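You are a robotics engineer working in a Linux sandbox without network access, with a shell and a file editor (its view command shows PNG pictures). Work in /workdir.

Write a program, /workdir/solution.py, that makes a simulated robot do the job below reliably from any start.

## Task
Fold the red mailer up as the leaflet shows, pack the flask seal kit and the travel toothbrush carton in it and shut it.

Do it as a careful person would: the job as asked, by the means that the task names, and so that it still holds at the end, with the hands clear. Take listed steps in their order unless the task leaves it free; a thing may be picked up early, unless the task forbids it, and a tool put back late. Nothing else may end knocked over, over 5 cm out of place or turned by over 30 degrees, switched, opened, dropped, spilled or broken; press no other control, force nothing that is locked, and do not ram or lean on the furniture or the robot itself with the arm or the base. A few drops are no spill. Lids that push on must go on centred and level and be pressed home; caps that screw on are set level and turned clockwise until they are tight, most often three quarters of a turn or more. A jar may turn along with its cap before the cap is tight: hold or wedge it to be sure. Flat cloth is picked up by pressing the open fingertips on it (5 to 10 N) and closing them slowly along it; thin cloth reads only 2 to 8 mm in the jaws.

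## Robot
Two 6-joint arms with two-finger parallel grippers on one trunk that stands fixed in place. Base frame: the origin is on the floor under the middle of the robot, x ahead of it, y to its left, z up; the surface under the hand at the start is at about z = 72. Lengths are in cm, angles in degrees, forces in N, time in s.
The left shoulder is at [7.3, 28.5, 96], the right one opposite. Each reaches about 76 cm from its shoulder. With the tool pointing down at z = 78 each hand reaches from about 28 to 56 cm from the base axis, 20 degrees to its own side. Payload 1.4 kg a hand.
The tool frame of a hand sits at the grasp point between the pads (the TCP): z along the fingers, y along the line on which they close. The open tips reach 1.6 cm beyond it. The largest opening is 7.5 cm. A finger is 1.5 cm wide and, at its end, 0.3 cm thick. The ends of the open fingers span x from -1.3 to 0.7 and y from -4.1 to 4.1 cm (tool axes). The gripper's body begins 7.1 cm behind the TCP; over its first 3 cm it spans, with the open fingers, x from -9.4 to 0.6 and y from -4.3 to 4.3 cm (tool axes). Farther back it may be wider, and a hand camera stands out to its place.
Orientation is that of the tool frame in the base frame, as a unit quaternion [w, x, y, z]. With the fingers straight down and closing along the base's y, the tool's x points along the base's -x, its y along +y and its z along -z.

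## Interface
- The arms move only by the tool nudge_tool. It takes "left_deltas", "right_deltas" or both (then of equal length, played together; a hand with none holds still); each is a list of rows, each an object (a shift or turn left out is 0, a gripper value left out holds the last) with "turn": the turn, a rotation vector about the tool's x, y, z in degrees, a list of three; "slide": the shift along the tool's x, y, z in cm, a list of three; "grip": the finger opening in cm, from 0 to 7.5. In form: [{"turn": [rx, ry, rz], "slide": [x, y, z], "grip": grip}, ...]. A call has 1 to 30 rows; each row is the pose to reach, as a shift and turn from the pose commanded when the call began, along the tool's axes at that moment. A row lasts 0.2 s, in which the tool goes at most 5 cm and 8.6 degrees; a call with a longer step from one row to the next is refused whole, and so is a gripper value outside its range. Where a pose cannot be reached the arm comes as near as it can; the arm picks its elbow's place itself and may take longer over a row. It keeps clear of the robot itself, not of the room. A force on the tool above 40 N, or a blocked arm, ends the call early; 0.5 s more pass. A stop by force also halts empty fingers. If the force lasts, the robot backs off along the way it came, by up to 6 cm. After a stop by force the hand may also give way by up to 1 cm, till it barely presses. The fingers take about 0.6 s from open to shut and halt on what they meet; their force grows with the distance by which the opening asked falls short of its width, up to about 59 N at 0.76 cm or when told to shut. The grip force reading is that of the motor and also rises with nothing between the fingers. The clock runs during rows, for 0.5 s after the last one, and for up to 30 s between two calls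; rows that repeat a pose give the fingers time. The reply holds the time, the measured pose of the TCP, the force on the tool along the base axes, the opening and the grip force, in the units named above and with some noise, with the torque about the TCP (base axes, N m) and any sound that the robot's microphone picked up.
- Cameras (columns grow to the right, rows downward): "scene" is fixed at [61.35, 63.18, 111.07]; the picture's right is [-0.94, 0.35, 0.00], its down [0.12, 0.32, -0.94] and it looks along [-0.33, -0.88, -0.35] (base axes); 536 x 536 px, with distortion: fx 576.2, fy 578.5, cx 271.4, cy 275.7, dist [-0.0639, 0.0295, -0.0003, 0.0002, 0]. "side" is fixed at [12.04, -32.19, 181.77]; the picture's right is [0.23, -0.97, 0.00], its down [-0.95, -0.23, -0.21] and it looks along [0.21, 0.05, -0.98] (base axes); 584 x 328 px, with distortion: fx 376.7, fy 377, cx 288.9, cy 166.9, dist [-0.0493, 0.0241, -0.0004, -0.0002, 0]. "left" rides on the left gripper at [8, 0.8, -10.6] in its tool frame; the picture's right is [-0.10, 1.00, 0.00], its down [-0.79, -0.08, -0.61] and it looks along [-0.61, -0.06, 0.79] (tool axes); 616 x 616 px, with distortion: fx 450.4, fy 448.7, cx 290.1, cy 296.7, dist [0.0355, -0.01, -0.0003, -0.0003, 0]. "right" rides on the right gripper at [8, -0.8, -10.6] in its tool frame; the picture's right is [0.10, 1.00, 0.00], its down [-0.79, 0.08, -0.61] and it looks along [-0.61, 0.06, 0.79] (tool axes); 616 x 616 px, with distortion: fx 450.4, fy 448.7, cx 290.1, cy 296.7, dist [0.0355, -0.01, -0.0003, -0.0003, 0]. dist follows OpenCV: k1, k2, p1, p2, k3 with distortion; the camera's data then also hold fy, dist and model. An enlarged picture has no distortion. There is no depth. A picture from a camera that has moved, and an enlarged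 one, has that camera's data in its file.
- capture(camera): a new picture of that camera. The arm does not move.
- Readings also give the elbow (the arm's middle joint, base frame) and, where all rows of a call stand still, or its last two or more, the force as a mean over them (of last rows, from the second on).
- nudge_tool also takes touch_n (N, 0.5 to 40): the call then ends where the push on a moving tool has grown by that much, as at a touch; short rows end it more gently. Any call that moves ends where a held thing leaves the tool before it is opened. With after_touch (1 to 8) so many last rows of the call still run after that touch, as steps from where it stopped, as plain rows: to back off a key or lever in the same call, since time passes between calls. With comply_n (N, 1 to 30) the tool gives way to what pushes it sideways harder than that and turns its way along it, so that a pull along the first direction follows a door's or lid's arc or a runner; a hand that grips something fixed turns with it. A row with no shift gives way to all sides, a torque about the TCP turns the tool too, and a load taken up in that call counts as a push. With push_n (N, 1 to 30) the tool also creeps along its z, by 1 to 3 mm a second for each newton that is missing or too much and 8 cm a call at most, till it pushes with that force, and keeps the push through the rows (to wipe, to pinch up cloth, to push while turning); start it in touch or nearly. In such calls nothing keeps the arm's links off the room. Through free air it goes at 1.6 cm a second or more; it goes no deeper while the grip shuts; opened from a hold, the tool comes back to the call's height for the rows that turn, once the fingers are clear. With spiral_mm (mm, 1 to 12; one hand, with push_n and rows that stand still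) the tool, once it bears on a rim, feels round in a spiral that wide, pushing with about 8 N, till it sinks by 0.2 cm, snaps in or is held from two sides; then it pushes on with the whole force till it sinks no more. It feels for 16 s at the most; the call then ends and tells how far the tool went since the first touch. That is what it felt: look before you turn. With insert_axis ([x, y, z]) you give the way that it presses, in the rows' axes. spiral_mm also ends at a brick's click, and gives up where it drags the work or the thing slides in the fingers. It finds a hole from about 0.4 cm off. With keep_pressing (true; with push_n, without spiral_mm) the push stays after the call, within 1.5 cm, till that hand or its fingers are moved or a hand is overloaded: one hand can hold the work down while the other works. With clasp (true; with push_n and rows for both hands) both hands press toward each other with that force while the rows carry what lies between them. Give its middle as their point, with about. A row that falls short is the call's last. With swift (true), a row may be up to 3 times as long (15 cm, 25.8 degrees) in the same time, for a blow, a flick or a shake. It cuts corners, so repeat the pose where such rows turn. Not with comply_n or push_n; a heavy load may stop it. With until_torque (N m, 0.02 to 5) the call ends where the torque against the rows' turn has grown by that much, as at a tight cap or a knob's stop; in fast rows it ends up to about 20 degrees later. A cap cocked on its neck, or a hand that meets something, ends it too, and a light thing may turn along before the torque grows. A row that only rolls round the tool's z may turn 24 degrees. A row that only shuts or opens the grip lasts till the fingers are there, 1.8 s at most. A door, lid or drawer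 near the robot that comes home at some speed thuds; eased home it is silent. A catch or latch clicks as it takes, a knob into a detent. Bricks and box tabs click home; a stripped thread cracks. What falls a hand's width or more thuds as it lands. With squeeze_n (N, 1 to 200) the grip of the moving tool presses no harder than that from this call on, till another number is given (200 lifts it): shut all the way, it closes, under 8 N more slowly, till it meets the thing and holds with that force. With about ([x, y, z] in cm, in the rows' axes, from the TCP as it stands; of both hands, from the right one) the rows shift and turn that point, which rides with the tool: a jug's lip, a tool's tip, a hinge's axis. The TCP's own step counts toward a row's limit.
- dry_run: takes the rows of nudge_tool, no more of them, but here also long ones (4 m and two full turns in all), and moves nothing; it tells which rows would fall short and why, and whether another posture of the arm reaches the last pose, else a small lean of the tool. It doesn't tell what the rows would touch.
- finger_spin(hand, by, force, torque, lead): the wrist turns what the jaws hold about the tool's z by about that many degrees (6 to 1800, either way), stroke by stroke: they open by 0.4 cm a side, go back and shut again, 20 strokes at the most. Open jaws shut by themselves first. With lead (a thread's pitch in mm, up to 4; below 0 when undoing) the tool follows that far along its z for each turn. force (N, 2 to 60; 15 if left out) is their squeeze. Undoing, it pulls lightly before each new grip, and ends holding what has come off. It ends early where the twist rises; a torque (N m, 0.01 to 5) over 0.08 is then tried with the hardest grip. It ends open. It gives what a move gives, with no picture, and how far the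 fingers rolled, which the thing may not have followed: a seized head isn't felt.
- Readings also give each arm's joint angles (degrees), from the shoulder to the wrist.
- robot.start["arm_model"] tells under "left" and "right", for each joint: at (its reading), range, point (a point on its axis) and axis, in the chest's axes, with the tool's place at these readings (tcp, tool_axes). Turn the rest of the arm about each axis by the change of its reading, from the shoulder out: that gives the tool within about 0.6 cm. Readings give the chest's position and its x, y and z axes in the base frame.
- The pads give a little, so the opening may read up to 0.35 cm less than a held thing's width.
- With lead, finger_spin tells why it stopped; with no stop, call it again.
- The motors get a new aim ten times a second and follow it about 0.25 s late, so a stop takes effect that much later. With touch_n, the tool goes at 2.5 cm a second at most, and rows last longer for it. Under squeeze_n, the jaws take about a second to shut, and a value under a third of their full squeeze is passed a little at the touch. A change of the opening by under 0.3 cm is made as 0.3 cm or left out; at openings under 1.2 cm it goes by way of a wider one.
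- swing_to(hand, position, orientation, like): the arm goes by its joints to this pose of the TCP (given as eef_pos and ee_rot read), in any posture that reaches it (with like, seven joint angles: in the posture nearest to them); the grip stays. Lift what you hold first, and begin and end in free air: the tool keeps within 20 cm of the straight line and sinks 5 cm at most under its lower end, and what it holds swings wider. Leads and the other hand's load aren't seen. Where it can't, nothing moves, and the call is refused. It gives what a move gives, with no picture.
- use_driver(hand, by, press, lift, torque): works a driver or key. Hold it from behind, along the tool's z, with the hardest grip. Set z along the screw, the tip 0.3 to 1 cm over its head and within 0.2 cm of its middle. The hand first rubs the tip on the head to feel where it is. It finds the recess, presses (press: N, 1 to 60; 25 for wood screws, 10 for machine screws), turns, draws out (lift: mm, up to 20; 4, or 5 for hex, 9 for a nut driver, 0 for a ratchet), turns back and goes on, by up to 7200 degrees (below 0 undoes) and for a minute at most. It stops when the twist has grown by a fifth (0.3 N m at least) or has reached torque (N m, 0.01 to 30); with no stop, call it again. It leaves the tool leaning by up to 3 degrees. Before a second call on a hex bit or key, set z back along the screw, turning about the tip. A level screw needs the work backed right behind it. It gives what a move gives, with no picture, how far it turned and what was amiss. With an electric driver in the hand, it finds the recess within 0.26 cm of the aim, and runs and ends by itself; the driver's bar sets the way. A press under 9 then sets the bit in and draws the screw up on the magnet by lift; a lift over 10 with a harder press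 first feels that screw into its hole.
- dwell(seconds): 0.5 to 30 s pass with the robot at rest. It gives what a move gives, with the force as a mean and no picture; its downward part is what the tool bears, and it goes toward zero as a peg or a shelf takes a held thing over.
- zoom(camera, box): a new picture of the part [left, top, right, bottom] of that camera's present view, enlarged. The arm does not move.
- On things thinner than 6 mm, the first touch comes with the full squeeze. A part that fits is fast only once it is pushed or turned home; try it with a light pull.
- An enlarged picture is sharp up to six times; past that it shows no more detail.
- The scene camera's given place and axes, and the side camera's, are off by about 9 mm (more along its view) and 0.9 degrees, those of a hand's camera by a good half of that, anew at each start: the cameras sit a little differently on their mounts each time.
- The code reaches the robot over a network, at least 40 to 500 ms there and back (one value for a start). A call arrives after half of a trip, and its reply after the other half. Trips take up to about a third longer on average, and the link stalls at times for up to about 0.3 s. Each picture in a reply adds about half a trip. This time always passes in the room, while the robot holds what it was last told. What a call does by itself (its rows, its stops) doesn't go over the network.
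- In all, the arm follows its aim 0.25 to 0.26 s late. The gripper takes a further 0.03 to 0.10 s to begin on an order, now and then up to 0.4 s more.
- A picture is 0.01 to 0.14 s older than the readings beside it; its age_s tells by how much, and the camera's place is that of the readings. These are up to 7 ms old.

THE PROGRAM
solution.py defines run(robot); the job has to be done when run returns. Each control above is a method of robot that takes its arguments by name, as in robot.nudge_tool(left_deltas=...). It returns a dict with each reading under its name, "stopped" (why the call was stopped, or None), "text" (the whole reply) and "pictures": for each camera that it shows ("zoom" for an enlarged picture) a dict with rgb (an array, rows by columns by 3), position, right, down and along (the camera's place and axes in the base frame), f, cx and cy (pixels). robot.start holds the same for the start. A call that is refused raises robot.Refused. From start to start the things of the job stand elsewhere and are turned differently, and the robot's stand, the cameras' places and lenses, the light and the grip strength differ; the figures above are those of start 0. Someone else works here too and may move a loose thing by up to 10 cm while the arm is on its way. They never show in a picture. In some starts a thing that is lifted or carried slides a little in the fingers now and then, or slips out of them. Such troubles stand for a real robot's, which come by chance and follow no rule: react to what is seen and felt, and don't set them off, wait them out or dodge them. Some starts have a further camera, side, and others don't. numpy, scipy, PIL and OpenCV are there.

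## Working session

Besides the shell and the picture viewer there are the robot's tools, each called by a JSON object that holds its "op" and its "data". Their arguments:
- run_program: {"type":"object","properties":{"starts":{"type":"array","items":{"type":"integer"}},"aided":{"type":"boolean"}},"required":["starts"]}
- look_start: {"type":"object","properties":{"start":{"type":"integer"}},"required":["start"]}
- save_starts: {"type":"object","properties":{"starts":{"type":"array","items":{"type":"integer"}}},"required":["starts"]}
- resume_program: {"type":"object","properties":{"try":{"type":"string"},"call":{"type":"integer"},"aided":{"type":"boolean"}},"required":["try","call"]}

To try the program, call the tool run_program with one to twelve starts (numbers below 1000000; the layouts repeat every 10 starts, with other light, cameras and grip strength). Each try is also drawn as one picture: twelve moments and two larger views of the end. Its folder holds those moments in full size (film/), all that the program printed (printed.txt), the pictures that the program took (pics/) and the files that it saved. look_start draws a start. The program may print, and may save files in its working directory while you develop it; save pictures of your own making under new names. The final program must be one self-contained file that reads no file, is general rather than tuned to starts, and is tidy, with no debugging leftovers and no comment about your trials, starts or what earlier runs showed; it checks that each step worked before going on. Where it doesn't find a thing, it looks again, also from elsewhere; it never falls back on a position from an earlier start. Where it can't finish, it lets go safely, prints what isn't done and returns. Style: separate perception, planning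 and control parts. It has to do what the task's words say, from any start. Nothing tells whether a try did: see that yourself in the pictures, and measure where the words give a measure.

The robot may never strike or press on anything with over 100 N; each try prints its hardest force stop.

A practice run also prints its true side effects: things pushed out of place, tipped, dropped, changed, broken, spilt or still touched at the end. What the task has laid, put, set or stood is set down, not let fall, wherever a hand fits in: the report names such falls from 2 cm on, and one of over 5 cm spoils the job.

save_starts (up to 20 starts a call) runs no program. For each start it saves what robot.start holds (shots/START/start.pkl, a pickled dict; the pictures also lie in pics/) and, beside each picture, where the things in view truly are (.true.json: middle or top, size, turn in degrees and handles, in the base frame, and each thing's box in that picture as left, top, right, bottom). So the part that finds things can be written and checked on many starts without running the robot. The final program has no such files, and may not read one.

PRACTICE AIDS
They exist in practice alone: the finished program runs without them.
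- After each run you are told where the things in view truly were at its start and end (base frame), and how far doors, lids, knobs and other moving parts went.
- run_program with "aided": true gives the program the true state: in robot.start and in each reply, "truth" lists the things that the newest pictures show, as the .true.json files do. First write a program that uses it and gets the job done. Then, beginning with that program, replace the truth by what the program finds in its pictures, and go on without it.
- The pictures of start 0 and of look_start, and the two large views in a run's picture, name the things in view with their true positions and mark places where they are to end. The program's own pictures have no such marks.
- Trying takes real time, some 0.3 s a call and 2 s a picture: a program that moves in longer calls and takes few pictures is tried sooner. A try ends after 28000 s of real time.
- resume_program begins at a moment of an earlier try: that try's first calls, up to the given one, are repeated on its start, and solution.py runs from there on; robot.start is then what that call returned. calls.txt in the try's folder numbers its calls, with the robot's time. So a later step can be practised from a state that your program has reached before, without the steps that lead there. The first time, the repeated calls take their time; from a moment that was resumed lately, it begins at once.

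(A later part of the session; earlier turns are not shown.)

```bash
cd /workdir; cat dev/y_items.py dev/y_drag.py dev/y_walls.py dev/y_ears.py dev/y_side.py dev/e20.py
```

```text
ITEMS = {'kit': ('flask seal kit', (7.5, 5.2, 1.8)), 'carton': ('travel toothbrush carton', (12.5, 3.2, 1.8))}
def true_items(rig):
    for k, (n, size) in ITEMS.items():
        if n in rig.truth:
            t = rig.truth[n]; rig.room.items[k] = Item(pose(rot(UP, t['yaw']), t['centre']), np.array(size))
            log('   item', k, t['centre'], t['yaw'], t['tilt'], t.get('size'))
def begin(robot, box=None, items=None):
    room = Room(); rig = DevRig(robot, room)
    rig.truth = {t['name']: t for t in robot.start.get('truth') or []}
    t = rig.truth.get('red mailer')
    room.mailer = Mailer(*t['centre'][:2], t['yaw']) if t else Mailer(45.6, 6.1, -102.4)
    true_items(rig)
    if box: room.mailer = box
    for k, (x, y, a) in (items or {}).items(): room.items[k] = Item(pose(rot(UP, a), (x, y, 72.9)), np.array(ITEMS[k][1]))
    return rig
def move_item(rig, name, goals):
    item = rig.room.items.pop(name); opening = min(FULL_OPEN, item.size[1] + 2.5)
    ease, arm, grasp, goal = plan_carry(rig.room, rig.arms, item.pose, item_grasps(item), goals, opening)
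    log('carry', name, arm.name, ease, goal[:3, 3])
    rig.room.items[name] = item; arm.point = TIP
    T = item.pose @ grasp
    rig.go(arm, shifted(T, 4 * UP), opening)
    lead = rig.settle(arm, shifted(T, 2.2 * UP), 0.2, 2)
    rig.move(arm, shifted(T, lead), hold=1, speed=6)
    rig.move(arm, Step(arm.aim, 0.0), hold=3, squeeze_n=12); log('   held', arm.opening, apply(arm.pose, TIP), apply(T, TIP))
    del rig.room.items[name]
    held = inv(item.pose) @ arm.pose
    rig.move(arm, shifted(arm.aim, 2 * UP))
    G = goal @ held
    rig.go(arm, shifted(G, 2 * UP), speed=12)
    lead = rig.settle(arm, shifted(G, 0.6 * UP), 0.2, 2)
    rig.move(arm, shifted(G, lead - 0.1 * UP), hold=1, speed=5); log('   down', arm.opening, apply(arm.pose, TIP), apply(G, TIP))
    rig.move(arm, Step(arm.aim, opening), hold=2, squeeze_n=200)
    rig.move(arm, shifted(arm.aim, 4 * UP))
    rig.room.items[name] = Item(goal, item.size)

def drag(rig, goal):
    way, strokes = plan_drag(rig.room, rig.arms, goal)
    log('drag', [tuple(n.place[:2]) for n, _ in strokes.values()])
    def out(arm, box): return box.pose[:3, :3] @ strokes[arm][0].outward
    for arm, (nook, poses) in strokes.items():
        arm.point = TIP
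        rig.go(arm, shifted(poses[0], 1.5 * out(arm, way[0]) + 3 * UP), 0.0)
    rig.play({arm: [Step(shifted(poses[0], 1.5 * out(arm, way[0]) + 0.5 * UP)), Step(shifted(poses[0], 1.5 * out(arm, way[0])), None, -1.5 * UP)] for arm, (nook, poses) in strokes.items()}, hold=1, speed=6)
    for a in rig.arms: rig.st(a, 'down')
    paths = {}
    for arm, (nook, poses) in strokes.items():
        points = apply(poses, TIP)
        ahead = unit(np.gradient(points, axis=0) * (1, 1, 0) + 1e-6)
        across = unit(apply(strokes[rig.other(arm)][1], TIP) - points)
        paths[arm] = [Step(T, None, -1.0 * UP + 2 * c + 1.5 * d * (i > 0)) for i, (T, c, d) in enumerate(zip(poses, across, ahead))]
    rig.play(paths, speed=6, hold=2)
    rig.room.mailer = way[-1]
    for a in rig.arms: rig.st(a, 'end')
    rig.play({arm: [shifted(arm.aim, (apply(arm.aim, TIP) - apply(arm.pose, TIP)) * (1, 1, 0))] for arm in strokes}, speed=4, hold=2)
    for a in rig.arms: rig.st(a, 'end')
    rig.play({arm: [Step(shifted(arm.pose, 1.1 * out(arm, way[-1])), None, (0, 0, 0)), shifted(arm.pose, 1.6 * out(arm, way[-1]) + 4 * UP)] for arm in strokes})
    log('wanted', way[-1].x, way[-1].y, way[-1].yaw); return rig.see('dragged', ('side',))

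def drag_to(rig, goal):
    for _ in range(4):
        b = rig.room.mailer
        if abs(wrap(b.yaw - goal[2])) < 5 and abs(b.x - goal[0]) < 2 and abs(b.y - goal[1]) < 3: return
        drag(rig, goal)

def hold(rig, arm, f, posture, place, force=20.0):
    T = f.rest(posture, place + (CARD,))
    arm.point = TIP
    rig.go(arm, shifted(T, 2.5 * UP), 0.0)
    lead = rig.settle(arm, shifted(T, 0.5 * UP), 0.2, 1)
    rig.move(arm, Step(shifted(T, lead), None, -force * UP), hold=1)

def let_go(rig, arm, way=2.5):
    rig.move(arm, Step(arm.aim, None, (0, 0, 0)), shifted(arm.aim, 2 * UP), shifted(arm.aim, 2 * UP - (way - 2) * arm.aim[:3, 2]))

def pry(rig, arm, c, lever, top, opening=4.5, lean=7, F=7.5, shrink=0.0):
    arm.point = c.pad(opening)
    def at(a, r): return c.rest(lean, r * cosd(a), r * sind(a), opening)
    rig.go(arm, shifted(at(0, lever + 1.8), 2.5 * UP), opening)
    lead = rig.settle(arm, shifted(at(0, lever + 1.6), 0.6 * UP), 0.15, 2)
    rig.move(arm, Step(shifted(at(0, lever + 1.5), lead), None, -2 * UP), Step(at(0, lever), None, -F * c.out - 2 * UP), hold=2, speed=4)
    def arc(a): return Step(at(a, lever - shrink * (a / top) ** 2), None, -F * c.radial(a) + 1.5 * c.radial(a + 90))
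    rig.move(arm, *map(arc, np.linspace(0, top, int(top * lever / 45) + 2)[1:]), speed=4.5, hold=1)
    got, radius = c.polar(apply(arm.pose, arm.point)); log('   pry', top, got, radius - lever, arm.force); rig.see('top', ('side',))
    rig.move(arm, Step(at(got, lever + 2.2), None, (0, 0, 0)), speed=5)

def sweep(rig, arm, c, a0, radius, leans, top=143, wait=15, k=4.5):
    def arc(a): return Step(c.behind(np.interp(a, (45, 110), leans), a, radius), None, k * c.radial(a + 90))
    rig.move(arm, *map(arc, np.linspace(a0, top, 12)), speed=6, hold=2); log('   sweep', top, c.polar(apply(arm.pose, TIP)), arm.force @ c.radial(top + 90)); rig.see('swept', ('side',))
    if wait: rig.wait(wait)
    rig.move(arm, *[arc(a)._replace(push=(0, 0, 0)) for a in np.linspace(top, 0.5 * top, 7)[1:]], speed=8)
    rig.move(arm, shifted(arm.aim, 3 * c.out + UP))

def scoop(rig, arm, c, lever, low=0.2):
    arm.point = TIP
    rig.go(arm, c.rest(50, lever + 2.2, 2), 0.0)
    lead = rig.settle(arm, c.rest(50, lever + 1, 0.5), 0.2, 1)
    rig.move(arm, *[shifted(c.rest(50, v, low), lead) for v in (lever, lever - 1.5)], speed=5, hold=1); rig.st(arm); rig.see('under', ('side',))

def loosen(rig):
    L, R = rig.left, rig.right
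    f = Flank(rig.room.mailer, 1)
    hold(rig, R, f, (10, 30, 0), (0, 8.5))
    pry(rig, L, Crease(f, (0, 5.15), (0, -1), 0), 15.8, 42, F=10, opening=2.5, lean=9)
    box = rig.see('front pried', ('side',))
    rig.room.mailer = box.bent(front=25, back=0)
    scoop(rig, L, Crease(f, (2.7, -5.15), (0, -1), 0), 6.3)
    let_go(rig, R); f = Flank(rig.see('let go', ('side',)), 1); c = Crease(f, (2.7, -5.15), (0, -1), 0)
    hold(rig, R, f, (10, 35, 0), (2.7, 1.0)); rig.see('held', ('side',))
    sweep(rig, L, c, 15, 5.2, (50, 45), top=58, wait=0)
    let_go(rig, R); rig.see('front loosened')

def back_wall(rig):
    L, R = rig.left, rig.right
    f = Flank(rig.room.mailer, 1)
    R.point = TIP; c = Crease(f, (0, 5.15), (0, 1), 0)
    rig.go(R, c.rest(55, 24.5, 1.5), 0.0)
    hold(rig, L, f, (0, -52, 0), (0, 0.0)); rig.see('held', ('side',))
    lead = rig.settle(R, c.rest(55, 23, 0.5), 0.2, 1)
    rig.move(R, *[shifted(c.rest(55, v, w), lead) for v, w in ((21.5, .4), (19, .7))], speed=5, hold=1); rig.st(R); rig.see('under', ('side',))
    way = ((15, 19), (30, 18.5), (43, 18), (55, 17), (63, 15), (68, 13), (72, 9), (72, 6.3))
    rig.move(R, *[Step(c.behind(55, a, r), None, 25 / r * c.radial(a + 90)) for a, r in way], speed=8, hold=2); rig.st(R); rig.see('up', ('side',))
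    sweep(rig, R, c, 72, 6.0, (58, 43), wait=25)
    let_go(rig, L, 7); rig.see('back done')

def front_wall(rig):
    L, R = rig.left, rig.right
    f = Flank(rig.room.mailer, 1); c = Crease(f, (2.7, -5.15), (0, -1), 0)
    rig.go(L, c.rest(50, 10, 3), 0.0)
    hold(rig, R, f, (35, -6, 0), (5, 2.6)); rig.see('held', ('side',))
    scoop(rig, L, c, 6.3, 0.4)
    sweep(rig, L, c, 15, 5.2, (50, 45), wait=25)
    let_go(rig, R, 7); rig.see('front done')

def turn(rig, goal):
    arm, grasp, poses = plan_turn(rig.room, rig.arms, goal); log('turn', arm.name, grasp[:3, 3], poses[-1][:2, 3])
    park(rig, rig.other(arm))
    arm.point = TIP; T = poses[0] @ grasp
    rig.go(arm, shifted(T, -4.5 * T[:3, 2]), 3.5)
    rig.settle(arm, T, 0.2, 1)
    rig.move(arm, Step(arm.aim, 0.0), hold=3, squeeze_n=14); rig.st(arm, 'gripped'); rig.see('gripped', ('side',))
    held = inv(poses[0]) @ arm.aim
    rig.move(arm, *[shifted(P @ held, 0.4 * UP) for P in poses], speed=8, turn=24)
    rig.settle(arm, poses[-1] @ held, 0.2, 1)
    P = poses[-1]; rig.room.mailer = rig.room.mailer.at(P[0, 3], P[1, 3], bearing(P[0, 0], P[1, 0]))
    rig.move(arm, Step(arm.aim, 3.0), hold=2, squeeze_n=200)
    rig.move(arm, shifted(arm.aim, -5 * arm.aim[:3, 2])); rig.see('turned')

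def park(rig, arm):
    arm.point = TIP
    rig.go(arm, placed(hand(0, 0, 180), TIP, (32, arm.side * 34, 90)))

def turn_to(rig, goal):
    for _ in range(3):
        b = rig.room.mailer
        if abs(wrap(b.yaw - goal[2])) < 4 and abs(b.x - goal[0]) < 1.2 and abs(b.y - goal[1]) < 2.5: return
        turn(rig, goal)

EAR_POSTURES = {
    'back': {-5: (36, -6, -180), 20: (40, 0, -168), 45: (46, 0, -156), 70: (46, -6, -153), 140: (46, -30, -153)},
    'front': {-5: (26, -28, -125), 20: (34, -30, -125), 45: (48, -24, -125), 70: (55, -16, -125), 140: (55, 5, -125)}}
def pushing(box, panel, spot, R, force=0.0, off=0.0):
    n = box.frames()[panel][:3, 2]
    return Step(shifted(against(box, panel, spot, R), -off * n), None, force * n)
def ear(rig, side, wall, top=146, wait=8):
    arm = rig.on_side(side); box = rig.room.mailer; f = Flank(box, side); name = wall + '_ear' + f.letter
    spot = (side * 12.7, 9.3 if wall == 'back' else -9.3); arm.point = TIP
    def at(a, force=0.0, off=0.0):
        b = box.bent(**{name: a, wall: np.interp(a, (a0, a0 + 15, 50, 95, 140), (box.angles[wall], 86, 86, 81, 66))})
        return pushing(b, name, spot, f.axes(*between(a, EAR_POSTURES[wall])), force, off)
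    a0 = box.angles[name]
    T = at(a0, 0, 1.0).pose
    rig.go(arm, shifted(T, f.vector(3, 0, 0.5)), 0.0)
    rig.settle(arm, T, 0.2, 1); rig.st(arm); rig.see('behind', ('side',))
    for b0, b1 in ((a0, 40), (40, 90), (90, top)):
        rig.move(arm, *[at(a, 2.4) for a in np.linspace(b0, b1, 5)], speed=6, hold=2); rig.st(arm); rig.see('%d' % b1, ('side',))
    rig.wait(wait)
    rig.move(arm, *[at(a) for a in np.linspace(top, 60, 6)[1:]], speed=8)
    rig.move(arm, shifted(arm.aim, f.vector(3, 0, 1))); rig.see(name, ('side',))

def ears(rig, side):
    holder = rig.on_side(-side); park(rig, rig.on_side(side))
    for wall, v in (('back', 0.2), ('front', -1.7)):
        hold(rig, holder, Flank(rig.room.mailer, -side), (25, -25, -90), (3, v)); rig.see('held', ('side',))
        ear(rig, side, wall)
        let_go(rig, holder, 2 if wall == 'back' else 8)


def grip_front(rig, arm, grasp):
    box = rig.room.mailer; arm.point = TIP; T = box.pose @ grasp
    rig.go(arm, shifted(T, -4.5 * T[:3, 2]), 3.5)
    rig.settle(arm, T, 0.2, 1)
    rig.move(arm, Step(arm.aim, 0.0), hold=3, squeeze_n=30); rig.st(arm, 'gripped')
    return inv(box.frames()['front']) @ arm.aim

def right_back(rig, side, top=94):
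    arm = rig.on_side(side); box = rig.room.mailer; f = Flank(box, side); arm.point = TIP
    def at(a, force=0.0, off=0.0): return pushing(box.bent(back=a), 'wing' + f.letter, (side * 11.5, 16.8), f.axes(60, -15, -160), force, off)
    a0 = box.angles['back']; T = at(a0, 0, 1.2).pose
    rig.go(arm, shifted(T, f.vector(4, 0, 1)), 0.0)
    rig.move(arm, T, *[at(a, 1) for a in np.linspace(a0, top, 4)], speed=7, hold=2); rig.st(arm); rig.see('pushed', ('side',))
    T = at(76).pose
    rig.move(arm, at(76), shifted(T, f.vector(5, 0, 1))); rig.see('righted', ('side',))

SIDE_POSTURES = {45: (50, -10, -90), 90: (35, -12, -90), 135: (15, -15, -90), 175: (0, -15, -90)}
def side_wall(rig, side):
    arm, holder = rig.on_side(side), rig.on_side(-side); park(rig, arm)
    box = rig.room.mailer
    held = grip_front(rig, holder, wall_grasp(box, -4.6 * side, -35 * side, 90 + 90 * side))
    def holding(wall, force, move=np.eye(4)): return Step(move @ box.bent(front=wall).frames()['front'] @ held, None, -force * UP)
    rig.move(holder, holding(box.angles['front'], 6), holding(86, 12), speed=5, hold=2); rig.st(holder); rig.see('held', ('side',))
    first = box.angles['back'] < 84
    if first: right_back(rig, side)
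    f = Flank(rig.room.mailer, side); k = f.letter
    c = Crease(f, (9.84, -2.4), (1, 0), -90, -10); arm.point = TIP
    rig.go(arm, c.rest(50, 15.5, 2), 0.0)
    lead = rig.settle(arm, c.rest(50, 14.8, 0.5), 0.2, 1)
    rig.move(holder, holding(84, 0), holding(82, 0, shifted(turn_about(f.point(-23, 0, 0), f.vector(0, -side, 0), 3), 0.6 * UP)), speed=5, hold=2); rig.see('lifted', ('side', arm.name))
    rig.move(arm, *[shifted(c.rest(50, r, 0.3), lead) for r in (13.5, 10.6)], speed=5, hold=1); rig.st(arm)
    rig.move(holder, holding(84, 3), holding(87, 12), speed=5, hold=2); rig.st(holder)
    box = rig.see('under', ('side',)); f = Flank(box, side)
    def at(a):
        total = max(a - 90, 0)
        b = box.bent(**{'outer' + k: min(a, 90), 'top' + k: 0.6 * total, 'inner' + k: 0.4 * total}); F = b.frames()['inner' + k]
        R = f.axes(*between(a, SIDE_POSTURES)); opening = np.interp(a, (125, 170), (0, 7.4))
        T = against(b, 'inner' + k, (side * 20.4, -2.4), R, opening, pad_point(R, opening, f.vector(-1, 0, 0)))
        return Step(T, opening, np.interp(a, (80, 100), (1.5, 3.3)) * F[:3, 2] + np.interp(a, (90, 130), (0, 1.5)) * side * F[:3, 0])
    for a0, a1 in ((15, 90), (90, 175)):
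        rig.move(arm, *map(at, np.linspace(a0, a1, 9)), speed=6, hold=2); rig.st(arm); rig.see('a%d' % a1, ('side',))
    def over(w, opening, lean=0, F=3, u=9.65): return Step(f.tip((lean, -15, -90), (u, -2.4, w)), opening, -F * UP)
    rig.move(arm, over(5, 7.4), over(3.5, 6.0), over(2.0, 3.6), speed=5, hold=2); rig.st(arm); rig.see('3', ('side',))
    rig.move(arm, over(2.2, 0, 0, -1, 9.5), hold=8, squeeze_n=30); rig.st(arm); rig.see('sq', ('side',))
    if first:
        release(rig, holder); box = rig.see('front free', ('side',))
        g = Flank(box, -side)
        def wing(a, force=0.0, off=0.0): return pushing(box.bent(back=a), 'wing' + g.letter, (-side * 11.5, 16.8), g.axes(60, -15, -160), force, off)
        T = wing(76, 0, 1.2).pose
        rig.go(holder, shifted(T, g.vector(4, 0, 1)), 0.0)
        rig.move(holder, T, *[wing(a, 1) for a in np.linspace(78, 90, 3)], speed=7, hold=2); rig.st(holder); rig.see('pushed', ('side',))
    rig.move(arm, over(3.0, arm.opening + 0.5, 0, 0, 9.5), hold=3, squeeze_n=200); rig.st(arm); rig.see('ajar', ('side',))
    rig.move(arm, over(3.0, 0, 0, 0, 9.5), hold=8, squeeze_n=17); rig.st(arm); rig.see('sq6', ('side',))
    for w, F in ((2.5, 16), (2.0, 22), (1.5, 28)):
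        rig.move(arm, over(w, None, 0, F, 9.5), speed=3, hold=2); rig.st(arm); rig.see('down', ('side',))
    rig.move(arm, over(1.5, 3.0, 0, 0, 9.5), hold=3, squeeze_n=200); rig.st(arm); rig.see('open', ('side',))
    T = f.tip((0, -15, -90), (9.4, -1.5, 6.7))
    rig.move(arm, over(8.5, None, 0, 0, 9.5), Step(shifted(T, 1.5 * UP), 0), hold=3)
    lead = rig.settle(arm, shifted(T, 0.7 * UP), 0.1, 2)
    for F in (10, 18):
        rig.move(arm, Step(shifted(T, lead), None, -F * UP), hold=2); rig.st(arm); rig.see('F%d' % F, ('side',))
    rig.move(arm, Step(T, None, (0, 0, 0)), shifted(T, 4 * UP))
    if first: rig.move(holder, wing(80), shifted(wing(80).pose, g.vector(5, 0, 1)))
    else: release(rig, holder)
    rig.see('side done')

def release(rig, holder):
    rig.move(holder, Step(holder.aim, None, (0, 0, 0)), hold=1); rig.move(holder, Step(holder.aim, 3.0), hold=2, squeeze_n=200)
    rig.move(holder, shifted(holder.aim, -5 * holder.aim[:3, 2]))

UPRIGHT = dict(front=89, back=89, front_earL=89, front_earR=89, back_earL=89, back_earR=89, outerL=90, outerR=90, topL=93, topR=93, innerL=86, innerR=86)
def run(robot):
    rig = begin(robot, Mailer(40.6, 0.1, -92, UPRIGHT), dict(kit=(56.2, 40.2, -168), carton=(42, -41.6, 180)))
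    try:
        pack(rig, 'kit', CARD, (90, -90), (0, -0.6))
        pack(rig, 'carton', CARD + 1.8, (0, 180), (0, -0.6))
        rig.room.items = {}
        for side in (1, -1):
            holder = rig.on_side(-side); park(rig, rig.on_side(side)); hold_front(rig, holder)
            wing(rig, side)
            if side < 0: bend_flap(rig, rig.left)
            release(rig, holder)
        shut(rig)
    except Trouble as e:
        log('TROUBLE', e, where()); rig.see('end')
```

```bash
cd /workdir; cat dev/t_env.py dev/t_chk.py dev/t_dp2.py dev/v.py dev/l3 dev/mk2.sh dev/mock2.py; dev/l3 1 060 | cut -c1-200
```

```text
# offline environment: all of src, plus a start
import sys,os,glob,json,pickle,time
for _f in sorted(glob.glob('/workdir/src/[a-g]_*.py')): exec(compile(open(_f).read(),_f,'exec'))
np.set_printoptions(suppress=True,linewidth=220,precision=2)
def start(n): return pickle.load(open('/workdir/shots/%d/start.pkl'%n,'rb'))
exec(open('/workdir/dev/t_env.py').read())
st=start(4); L,R=Arm('left',st),Arm('right',st); room=Room()
def chk(tag,arm,T,op,box,other=None,skip=1.2,n=4):
    room.mailer=box
    C=arm.balls(T,op); G={k:(g-BALL_RADII) for k,g in room.gaps(C).items()}
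    far=BALL_DEPTH<1.6-skip
    s=sorted((G[k][far].min(),k,int(np.flatnonzero(far)[G[k][far].argmin()])) for k in G)[:n]
    tips=sorted((G[k][~far].min(),k) for k in G)[:2]
    def part(i): return 'f%.0f'%(1.6-BALL_DEPTH[i]) if i<FINGERS else ('cam' if FINGERS+20<=i<FINGERS+26 else 'palm' if i<FINGERS+20 else 'arm')
    q=arm.errors.readings(T)
    print('%-10s m%4.0f q%s | %s | tip %s %s'%(tag,arm.margin(T),np.round(q).astype(int),' '.join('%s:%.1f(%s)'%(k,g,part(i)) for g,k,i in s),' '.join('%s:%.1f'%(k,g) for g,k in tips),'' if other is None else '| arms %.1f'%arms_gap(C,other[0].balls(other[1],other[2]))))
import itertools
def best(tag,arm,f,keys,op=0,other=None,lus=range(-20,61,10),lvs=range(-50,21,10),cams=range(-180,180,15),n=4,skip=2.0,rest=False):
    P=list(itertools.product(lus,lvs,cams)); Rs=np.array([f.axes(*p) for p in P]); cl=np.full(len(P),9.); mg=np.full(len(P),99.); ag=np.full(len(P),99.)
    for place,box in keys:
        room.mailer=box
        T=pose(Rs,f.point(*place)-Rs@TIP); C=arm.balls(T,op)
        g=(np.min(list(room.gaps(C).values()),0)-BALL_RADII)[:,BALL_DEPTH<1.6-skip].min(1)
        cl=np.minimum(cl,g); mg=np.minimum(mg,arm.margin(T))
        if other: ag=np.minimum(ag,arms_gap(C,other[0].balls(other[1],other[2])))
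    s=np.minimum(np.minimum(cl,mg/20),ag/4)+0.001*mg
    print(tag,' | '.join('%s c%.1f m%.0f a%.1f'%(P[i],cl[i],mg[i],ag[i]) for i in np.argsort(-s)[:n]))
exec(open('/workdir/dev/t_dp.py').read())
def dp2(arm,f,keys,other,P,lam=0.004,cap=1.2,mdiv=18):
    """keys: (label, box, panel, spots, off)"""
    P=np.array(P,float); Rs0=np.array([f.axes(*p) for p in P]); S=[]
    for lab,box,panel,spots,off in keys:
        F=box.frames()[panel]
        T=np.concatenate([shifted(touch(Rs0,F,s),-off*F[:3,2]) for s in spots]); ok=arm.margin(T)>8
        cl=np.full(len(T),-9.); mg=cl.copy(); ag=cl.copy()
        I=np.flatnonzero(ok)
        for ch in np.array_split(I,len(I)//1500+1): cl[ch],mg[ch],ag[ch]=score(arm,T[ch],box,other)
        S.append((np.minimum(np.minimum(np.minimum(cl,mg/mdiv),ag/4),cap),cl,mg,ag,np.repeat(np.array(spots,float),len(P),0)))
    idx=[np.argsort(-s[0])[:900] for s in S]; n=len(P)
    cost=np.exp(-3*S[0][0][idx[0]]); back=[]
    for k in range(1,len(keys)):
        tr=np.einsum('aij,bij->ab',Rs0[idx[k-1]%n],Rs0[idx[k]%n]); ang=np.degrees(np.arccos(np.clip((tr-1)/2,-1,1)))
        ds=np.linalg.norm(S[k-1][4][idx[k-1]][:,None]-S[k][4][idx[k]][None],axis=-1)
        c=cost[:,None]+lam*ang**2/20+0.03*ds; back.append(c.argmin(0)); cost=c.min(0)+np.exp(-3*S[k][0][idx[k]])
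    j=cost.argmin(); path=[j]
    for b in back[::-1]: j=b[j]; path.append(j)
    for k,j in enumerate(path[::-1]):
        i=idx[k][j]; print('  ',keys[k][0],P[i%n].astype(int).tolist(),S[k][4][i],'c%.1f m%.0f a%.1f'%(S[k][1][i],S[k][2][i],S[k][3][i]))
exec(open('/workdir/dev/tools.py').read())
# v.py run cols size idx...
n=int(sys.argv[1]); cols=int(sys.argv[2]); sz=int(sys.argv[3])
fs=[f for f in sorted(glob.glob(rundir(n)+'/pics/*.png')) if not os.path.basename(f).startswith('000')]
idx=eval('np.r_[%s]'%sys.argv[4]) if len(sys.argv)>4 else range(len(fs))
idx=[i for i in idx if i<len(fs)]
ims=[np.clip(255*(cv2.imread(fs[i])[:,:,::-1]/255.)**0.75,0,255).astype(np.uint8) for i in idx]
h=int(sz*min(i.shape[0]/i.shape[1] for i in ims))
montage(ims,cols,size=(sz,min(h,sz)),labels=['%d:%s'%(i,os.path.basename(fs[i])[:-4]) for i in idx]); print(len(fs),'pictures')
#!/bin/bash
/workdir/dev/lg $2 | sed 's/be[LR]=[0-9]* //g; s/fe[LR]=[0-9]* //g; s/inner[LR]=[0-9]*//g; s/outer[LR]=[0-9]*//g; s/top[LR]=[0-9]*//g; s/  */ /g' | cut -c1-150 | tail -n +${1:-1}
#!/bin/bash
cd /workdir; cat src/[abcefg]_*.py dev/s4.py dev/x_pic.py dev/x_shim.py "$@" > solution.py; python3 -m py_compile solution.py
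# kinematic dry run: python3 mock2.py start
import sys,os,pickle,json,glob,time,numpy as np
ns={}; exec(compile(open('/workdir/solution.py').read(),'solution.py','exec'),ns); globals().update(ns)
class Mock:
    class Refused(Exception): pass
    def __init__(s,n):
        s.start=pickle.load(open(f'/workdir/shots/{n}/start.pkl','rb'))
        s.start['truth']=[t for f in glob.glob(f'/workdir/shots/{n}/pics/*.true.json') for t in (lambda j: j if isinstance(j,list) else j['things'])(json.load(open(f)))]
        s.r=dict(s.start,truth=[]); s.A={k:Arm(k,s.start) for k in ('left','right')}; s.T={k:a.raw for k,a in s.A.items()}; s.calls=0; s.t=0
    def put(s,k,T):
        q=s.A[k].kin.solve(T)
        if s.A[k].kin.margin(q)<0: print('mock: short',k,np.round(q))
        s.T[k]=T; s.r[k+'_eef_pos']=T[:3,3].tolist(); s.r[k+'_ee_rot']=np.roll(Rotation.from_matrix(T[:3,:3]).as_quat(),1).tolist()
    def out(s):
        s.calls+=1; s.t+=.5
        return dict(s.r,text='',stopped=None)
    def swing_to(s,hand,position,orientation,like=None): s.put(hand,pose(Rotation.from_quat(np.roll(orientation,-1)).as_matrix(),position)); return s.out()
    def nudge_tool(s,left_deltas=None,right_deltas=None,**kw):
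        s.t+=.2*len(left_deltas or right_deltas)
        for k,rows in (('left',left_deltas),('right',right_deltas)):
            T0=s.T[k]; prev=T0
            for r in rows or []:
                T=T0@pose(from_rotvec(r['turn']),r['slide']); d,a=gap(prev,T); prev=T
                if d>5 or a>8.6: print('mock: row too long',d,a)
                s.put(k,T)
                if 'grip' in r: s.r[k+'_grip_width']=r['grip']
        return s.out()
    def dry_run(s,**kw): return s.out()
    def dwell(s,seconds): s.t+=seconds; return s.out()
    def capture(s,camera): return dict(s.out(),pictures={camera:s.start['pictures'][camera]})
    def zoom(s,camera,box): return dict(s.out(),pictures={'zoom':s.start['pictures'][camera]})
os.makedirs('/tmp/mock',exist_ok=True); os.chdir('/tmp/mock'); open('log.txt','w')
t0=time.time(); m=Mock(int(sys.argv[1])); run(m); print(open('log.txt').read()[-int(sys.argv[2]):] if len(sys.argv)>2 else ''); print('ok',m.calls,'calls',round(m.t),'s robot',round(time.time()-t0),'s cpu')
 item kit [56.2, 40.2, 72.9] -168.0 0 [7.5, 5.2, 1.8]
 item carton [42.0, -41.6, 72.9] -180.0 0 [12.5, 3.2, 1.8]
 right gripped at [4.14, -6.56, 3.51] aim [4.3, -6.65, 3.51] F [0.57, -0.52, 0.82] open 0.26
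 right at [4.38, -5.53, 3.59] aim [4.3, -5.41, 3.82] F [1.02, -2.37, 11.33] open 0.26
#8 held box 41.2 -0.2 -90 back=66 front=85 feR=88
 left at [-11.44, 5.87, 11.73] aim [-11.5, 6.1, 11.87] F [-1.12, 4.01, -2.5] open 0.0
 tilt 1 [41.2, -0.2, 72.2]
#11 pushed box 41.2 -0.2 -90 back=93 front=86 lid=1 wingL=4
#13 righted box 41.2 -0.2 -90 back=85 front=86 lid=1 wingL=1
 tilt 6 [40.8, -0.5, 73.1]
#19 lifted box 40.8 -0.5 -90 back=84 front=76 lid=1 
 left at [-21.39, -1.36, 0.48] aim [-20.79, -1.86, 0.66] F [-2.5, 2.1, -1.3] open 0.0
 right at [4.8, -5.57, 3.59] aim [3.9, -5.21, 3.82] F [3.1, -3.23, 15.25] open 0.26
#22 under box 41.0 -1.2 -91 back=83 front=86 lid=1 
 left at [-9.61, -2.45, 11.04] aim [-10.2, -2.4, 10.69] F [-1.28, -1.72, -1.42] open 0.0
#24 a90 box 41.1 -1.3 -92 back=81 front=86 wingL=1
 left at [-8.17, -2.51, 7.34] aim [-9.51, -2.67, 7.43] F [-2.82, -4.05, 1.36] open 7.41
#26 a175 box 41.1 -1.3 -92 back=81 front=86 lid=1 wingL=1
 left at [-9.07, -2.51, 3.44] aim [-9.7, -2.67, 3.8] F [0.48, -1.18, 1.52] open 2.54
#28 2.5 box 41.1 -1.3 -91 back=82 front=86 wingL=1
 left at [-9.59, -2.36, 3.48] aim [-9.75, -2.5, 3.8] F [0.17, -0.39, 0.07] open 1.03
#30 pinched box 41.1 -1.3 -91 back=82 front=86 wingL=1
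 left at [-9.67, -2.47, 3.49] aim [-9.75, -2.5, 3.3] F [0.24, -0.47, 10.7] open 0.87
#32 down box 41.1 -1.3 -91 back=82 front=86 wingL=1
 left at [-9.77, -2.47, 3.48] aim [-9.75, -2.5, 2.8] F [-0.01, -1.11, 22.49] open 0.87
#34 down box 41.1 -1.3 -91 back=82 front=86 wingL=1
 left at [-9.89, -2.65, 3.07] aim [-9.75, -2.5, 2.3] F [-1.11, -3.05, 27.82] open 0.88
#36 down box 41.1 -1.3 -91 back=82 front=86 wingL=1
 left at [-9.54, -2.41, 3.45] aim [-9.89, -2.65, 3.07] F [1.01, 1.2, -0.22] open 2.99
#40 open box 41.1 -1.3 -91 back=82 front=86 wingL=1
#46 side done box 41.1 -0.7 -91 front=82 wingL=1
 left gripped at [-4.32, -5.47, 3.76] aim [-4.32, -5.52, 3.85] F [0.08, -0.34, 0.26] open 0.26
 left at [-4.57, -5.22, 3.73] aim [-4.32, -5.24, 3.87] F [-0.81, -3.9, 13.02] open 0.26
#53 held box 41.3 -0.7 -91 back=81 front=85 lid=1 wingL=1
 tilt 7 [40.9, -0.5, 73.1]
#59 lifted box 40.9 -0.5 -91 back=81 front=76 lid=1 
 right at [21.49, -1.33, 0.38] aim [20.7, -1.8, 0.64] F [3.97, 1.97, -0.8] open 0.0
 left at [-5.32, -5.51, 3.74] aim [-4.13, -5.04, 3.87] F [-4.22, -5.52, 17.3] open 0.26
#62 under box 40.9 0.5 -90 back=81 front=87 
 right at [9.57, -2.56, 10.97] aim [10.2, -2.4, 10.69] F [0.61, -0.89, -2.17] open 0.0
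#64 a90 box 41.0 0.5 -90 front=87 
 right at [8.12, -2.46, 7.46] aim [9.46, -2.5, 7.43] F [3.5, -4.56, 2.12] open 7.41
#66 a175 box 41.0 0.5 -90 front=87 
 right at [9.16, -2.64, 3.34] aim [9.65, -2.5, 3.8] F [-1.31, 0.25, 1.54] open 2.54
#68 2.5 box 41.0 0.5 -90 front=87 
 right at [9.7, -2.63, 3.34] aim [9.65, -2.5, 3.8] F [-1.01, 0.4, -0.44] open 0.86
#70 pinched box 41.0 0.5 -90 front=87 
 right at [9.67, -2.73, 3.17] aim [9.65, -2.5, 3.3] F [-0.33, 0.52, 10.44] open 0.86
#72 down box 41.0 0.4 -90 front=87 
 right at [9.57, -2.81, 3.02] aim [9.55, -2.5, 2.8] F [1.38, -2.59, 19.39] open 0.86
#74 down box 41.0 0.4 -90 front=87 
 right at [9.74, -3.02, 2.76] aim [9.55, -2.5, 2.3] F [0.05, -2.19, 27.18] open 0.86
#76 down box 41.0 0.4 -90 front=87 
 right at [9.31, -2.71, 3.27] aim [9.74, -3.02, 2.76] F [-0.4, 0.69, 0.86] open 2.96
#80 open box 41.0 0.4 -90 front=87 
#86 side done box 41.4 -0.3 -90 front=82 
```

```bash
cd /workdir; cat dev/lg; dev/l3 1 60; ls runs | tail -5; python3 dev/v.py 60 4 400
```

```text
#!/bin/bash
d=$(ls -d /workdir/runs/* | tail -1); [ -n "$1" ] && d=$(ls -d /workdir/runs/$(printf %03d $1)_*); cat $(find $d -name log.txt) | sed 's/front_ear/fe/g; s/back_ear/be/g'
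 item kit [40.9, 0.1, 73.2] 178.0 0 [7.5, 5.2, 1.8]
 item carton [40.9, 0.0, 75.0] -91.0 0 [12.5, 3.2, 1.8]
 right at [9.92, 0.07, 6.29] aim [9.6, 0.61, 6.83] F [1.27, 0.84, 20.0] open 0.0 45.2
#7 held box 40.9 0.0 -92 back=89 flap=41 front=89 wingL=87 wingR=90
 left at [-2.35, 2.91, 17.07] aim [-2.05, 3.69, 17.31] F [-0.65, -2.4, 4.5] open 5.03 0.2
#13 85 box 40.9 0.0 -92 back=91 flap=75 front=89 lid=10 wingL=87 wingR=90
 left at [-2.29, 3.98, 15.1] aim [-2.0, 4.0, 14.57] F [-2.83, -6.52, 4.35] open 5.04 0.9
#15 118 box 40.9 0.0 -92 back=91 flap=117 front=89 lid=7 wingL=87 wingR=90
 left [1.7, -0.54, 0.8] at [-2.12, 1.38, 12.82] aim [-1.6, 3.06, 13.62] F [1.16, 1.04, 2.0] open 4.97 0.4
#21 lid 15 box 40.8 0.0 -92 back=91 flap=123 lid=10 wingL=87 wingR=90
 left [-1.87, -0.48, -0.93] at [-2.03, 0.31, 11.29] aim [-1.47, -1.73, 10.23] F [-1.55, 4.35, 4.5] open 5.06 6.3
#29 lid 35 box 40.8 0.0 -92 back=91 flap=122 front=90 lid=21 wingL=87 wingR=90
 left [-1.98, -0.01, -1.53] at [-1.96, -0.37, 9.55] aim [-1.88, -3.04, 7.49] F [-0.63, 0.88, 3.8] open 5.04 5.1
#37 lid 52 box 40.8 0.0 -92 flap=126 front=90 lid=36 wingL=87 wingR=90
 left [-1.81, 0.27, -1.71] at [-1.88, -0.52, 8.64] aim [-2.19, -3.14, 6.16] F [-1.41, 0.35, 7.3] open 5.04 4.8
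#45 lid 63 box 40.8 0.0 -92 flap=128 front=90 lid=44 wingL=88 wingR=90
 left [-2.11, 0.34, -1.29] at [-1.57, -3.74, 8.98] aim [-1.96, -6.21, 7.42] F [1.02, 2.34, 4.1] open 7.24 3.6
#50 opened box 38.7 0.0 -86 flap=73 front=90 lid=37 wingL=88 wingR=90
 left [-2.07, 0.56, -1.29] at [-1.73, -1.0, 8.25] aim [-2.91, -4.37, 6.1] F [-1.33, 2.5, 6.0] open 7.23 3.6
#58 lid 80 box 38.0 -0.1 -87 back=91 flap=88 front=90 lid=31 wingL=87 wingR=90
 left [-2.09, 0.55, -1.26] at [-1.71, 0.01, 7.84] aim [-2.96, -3.9, 5.45] F [-0.86, -1.06, 8.6] open 7.23 2.6
#63 lid 88 box 38.0 -0.1 -87 back=91 flap=93 front=90 lid=29 wingL=87 wingR=90
 left at [-2.06, 0.69, 7.96] aim [-2.32, -1.86, 6.54] F [-3.59, -4.09, 13.21] open 7.23 3.1
 tilt 3 [38.0, -0.1, 72.4]
#65 F10 box 38.0 -0.1 -87 back=91 flap=94 front=90 lid=28 wingL=87
 left at [-2.18, 1.46, 7.63] aim [-2.32, -1.86, 6.54] F [-0.15, -0.41, 17.88] open 7.24 3.7
 tilt 11 [38.1, 0.0, 73.2]
#67 F18 box 38.1 0.0 -88 back=90 flap=94 front=90 lid=39 wingL=88
 left at [-2.39, 2.02, 6.95] aim [-2.19, -2.01, 6.54] F [-0.44, 0.22, 21.14] open 7.25 4.3
 tilt 17 [38.2, 0.0, 73.7]
#69 F26 box 38.2 0.0 -88 back=87 flap=94 front=90 lid=51 wingL=88
#72 off box 36.4 0.4 -90 back=90 flap=69 front=90 lid=20 wingL=87 wingR=90
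#76 end box 36.4 0.5 -90 back=90 flap=68 front=90 lid=19 wingL=87 wingR=90
056_start4
057_start4
058_start4
059_start4
060_start4
24 pictures
```

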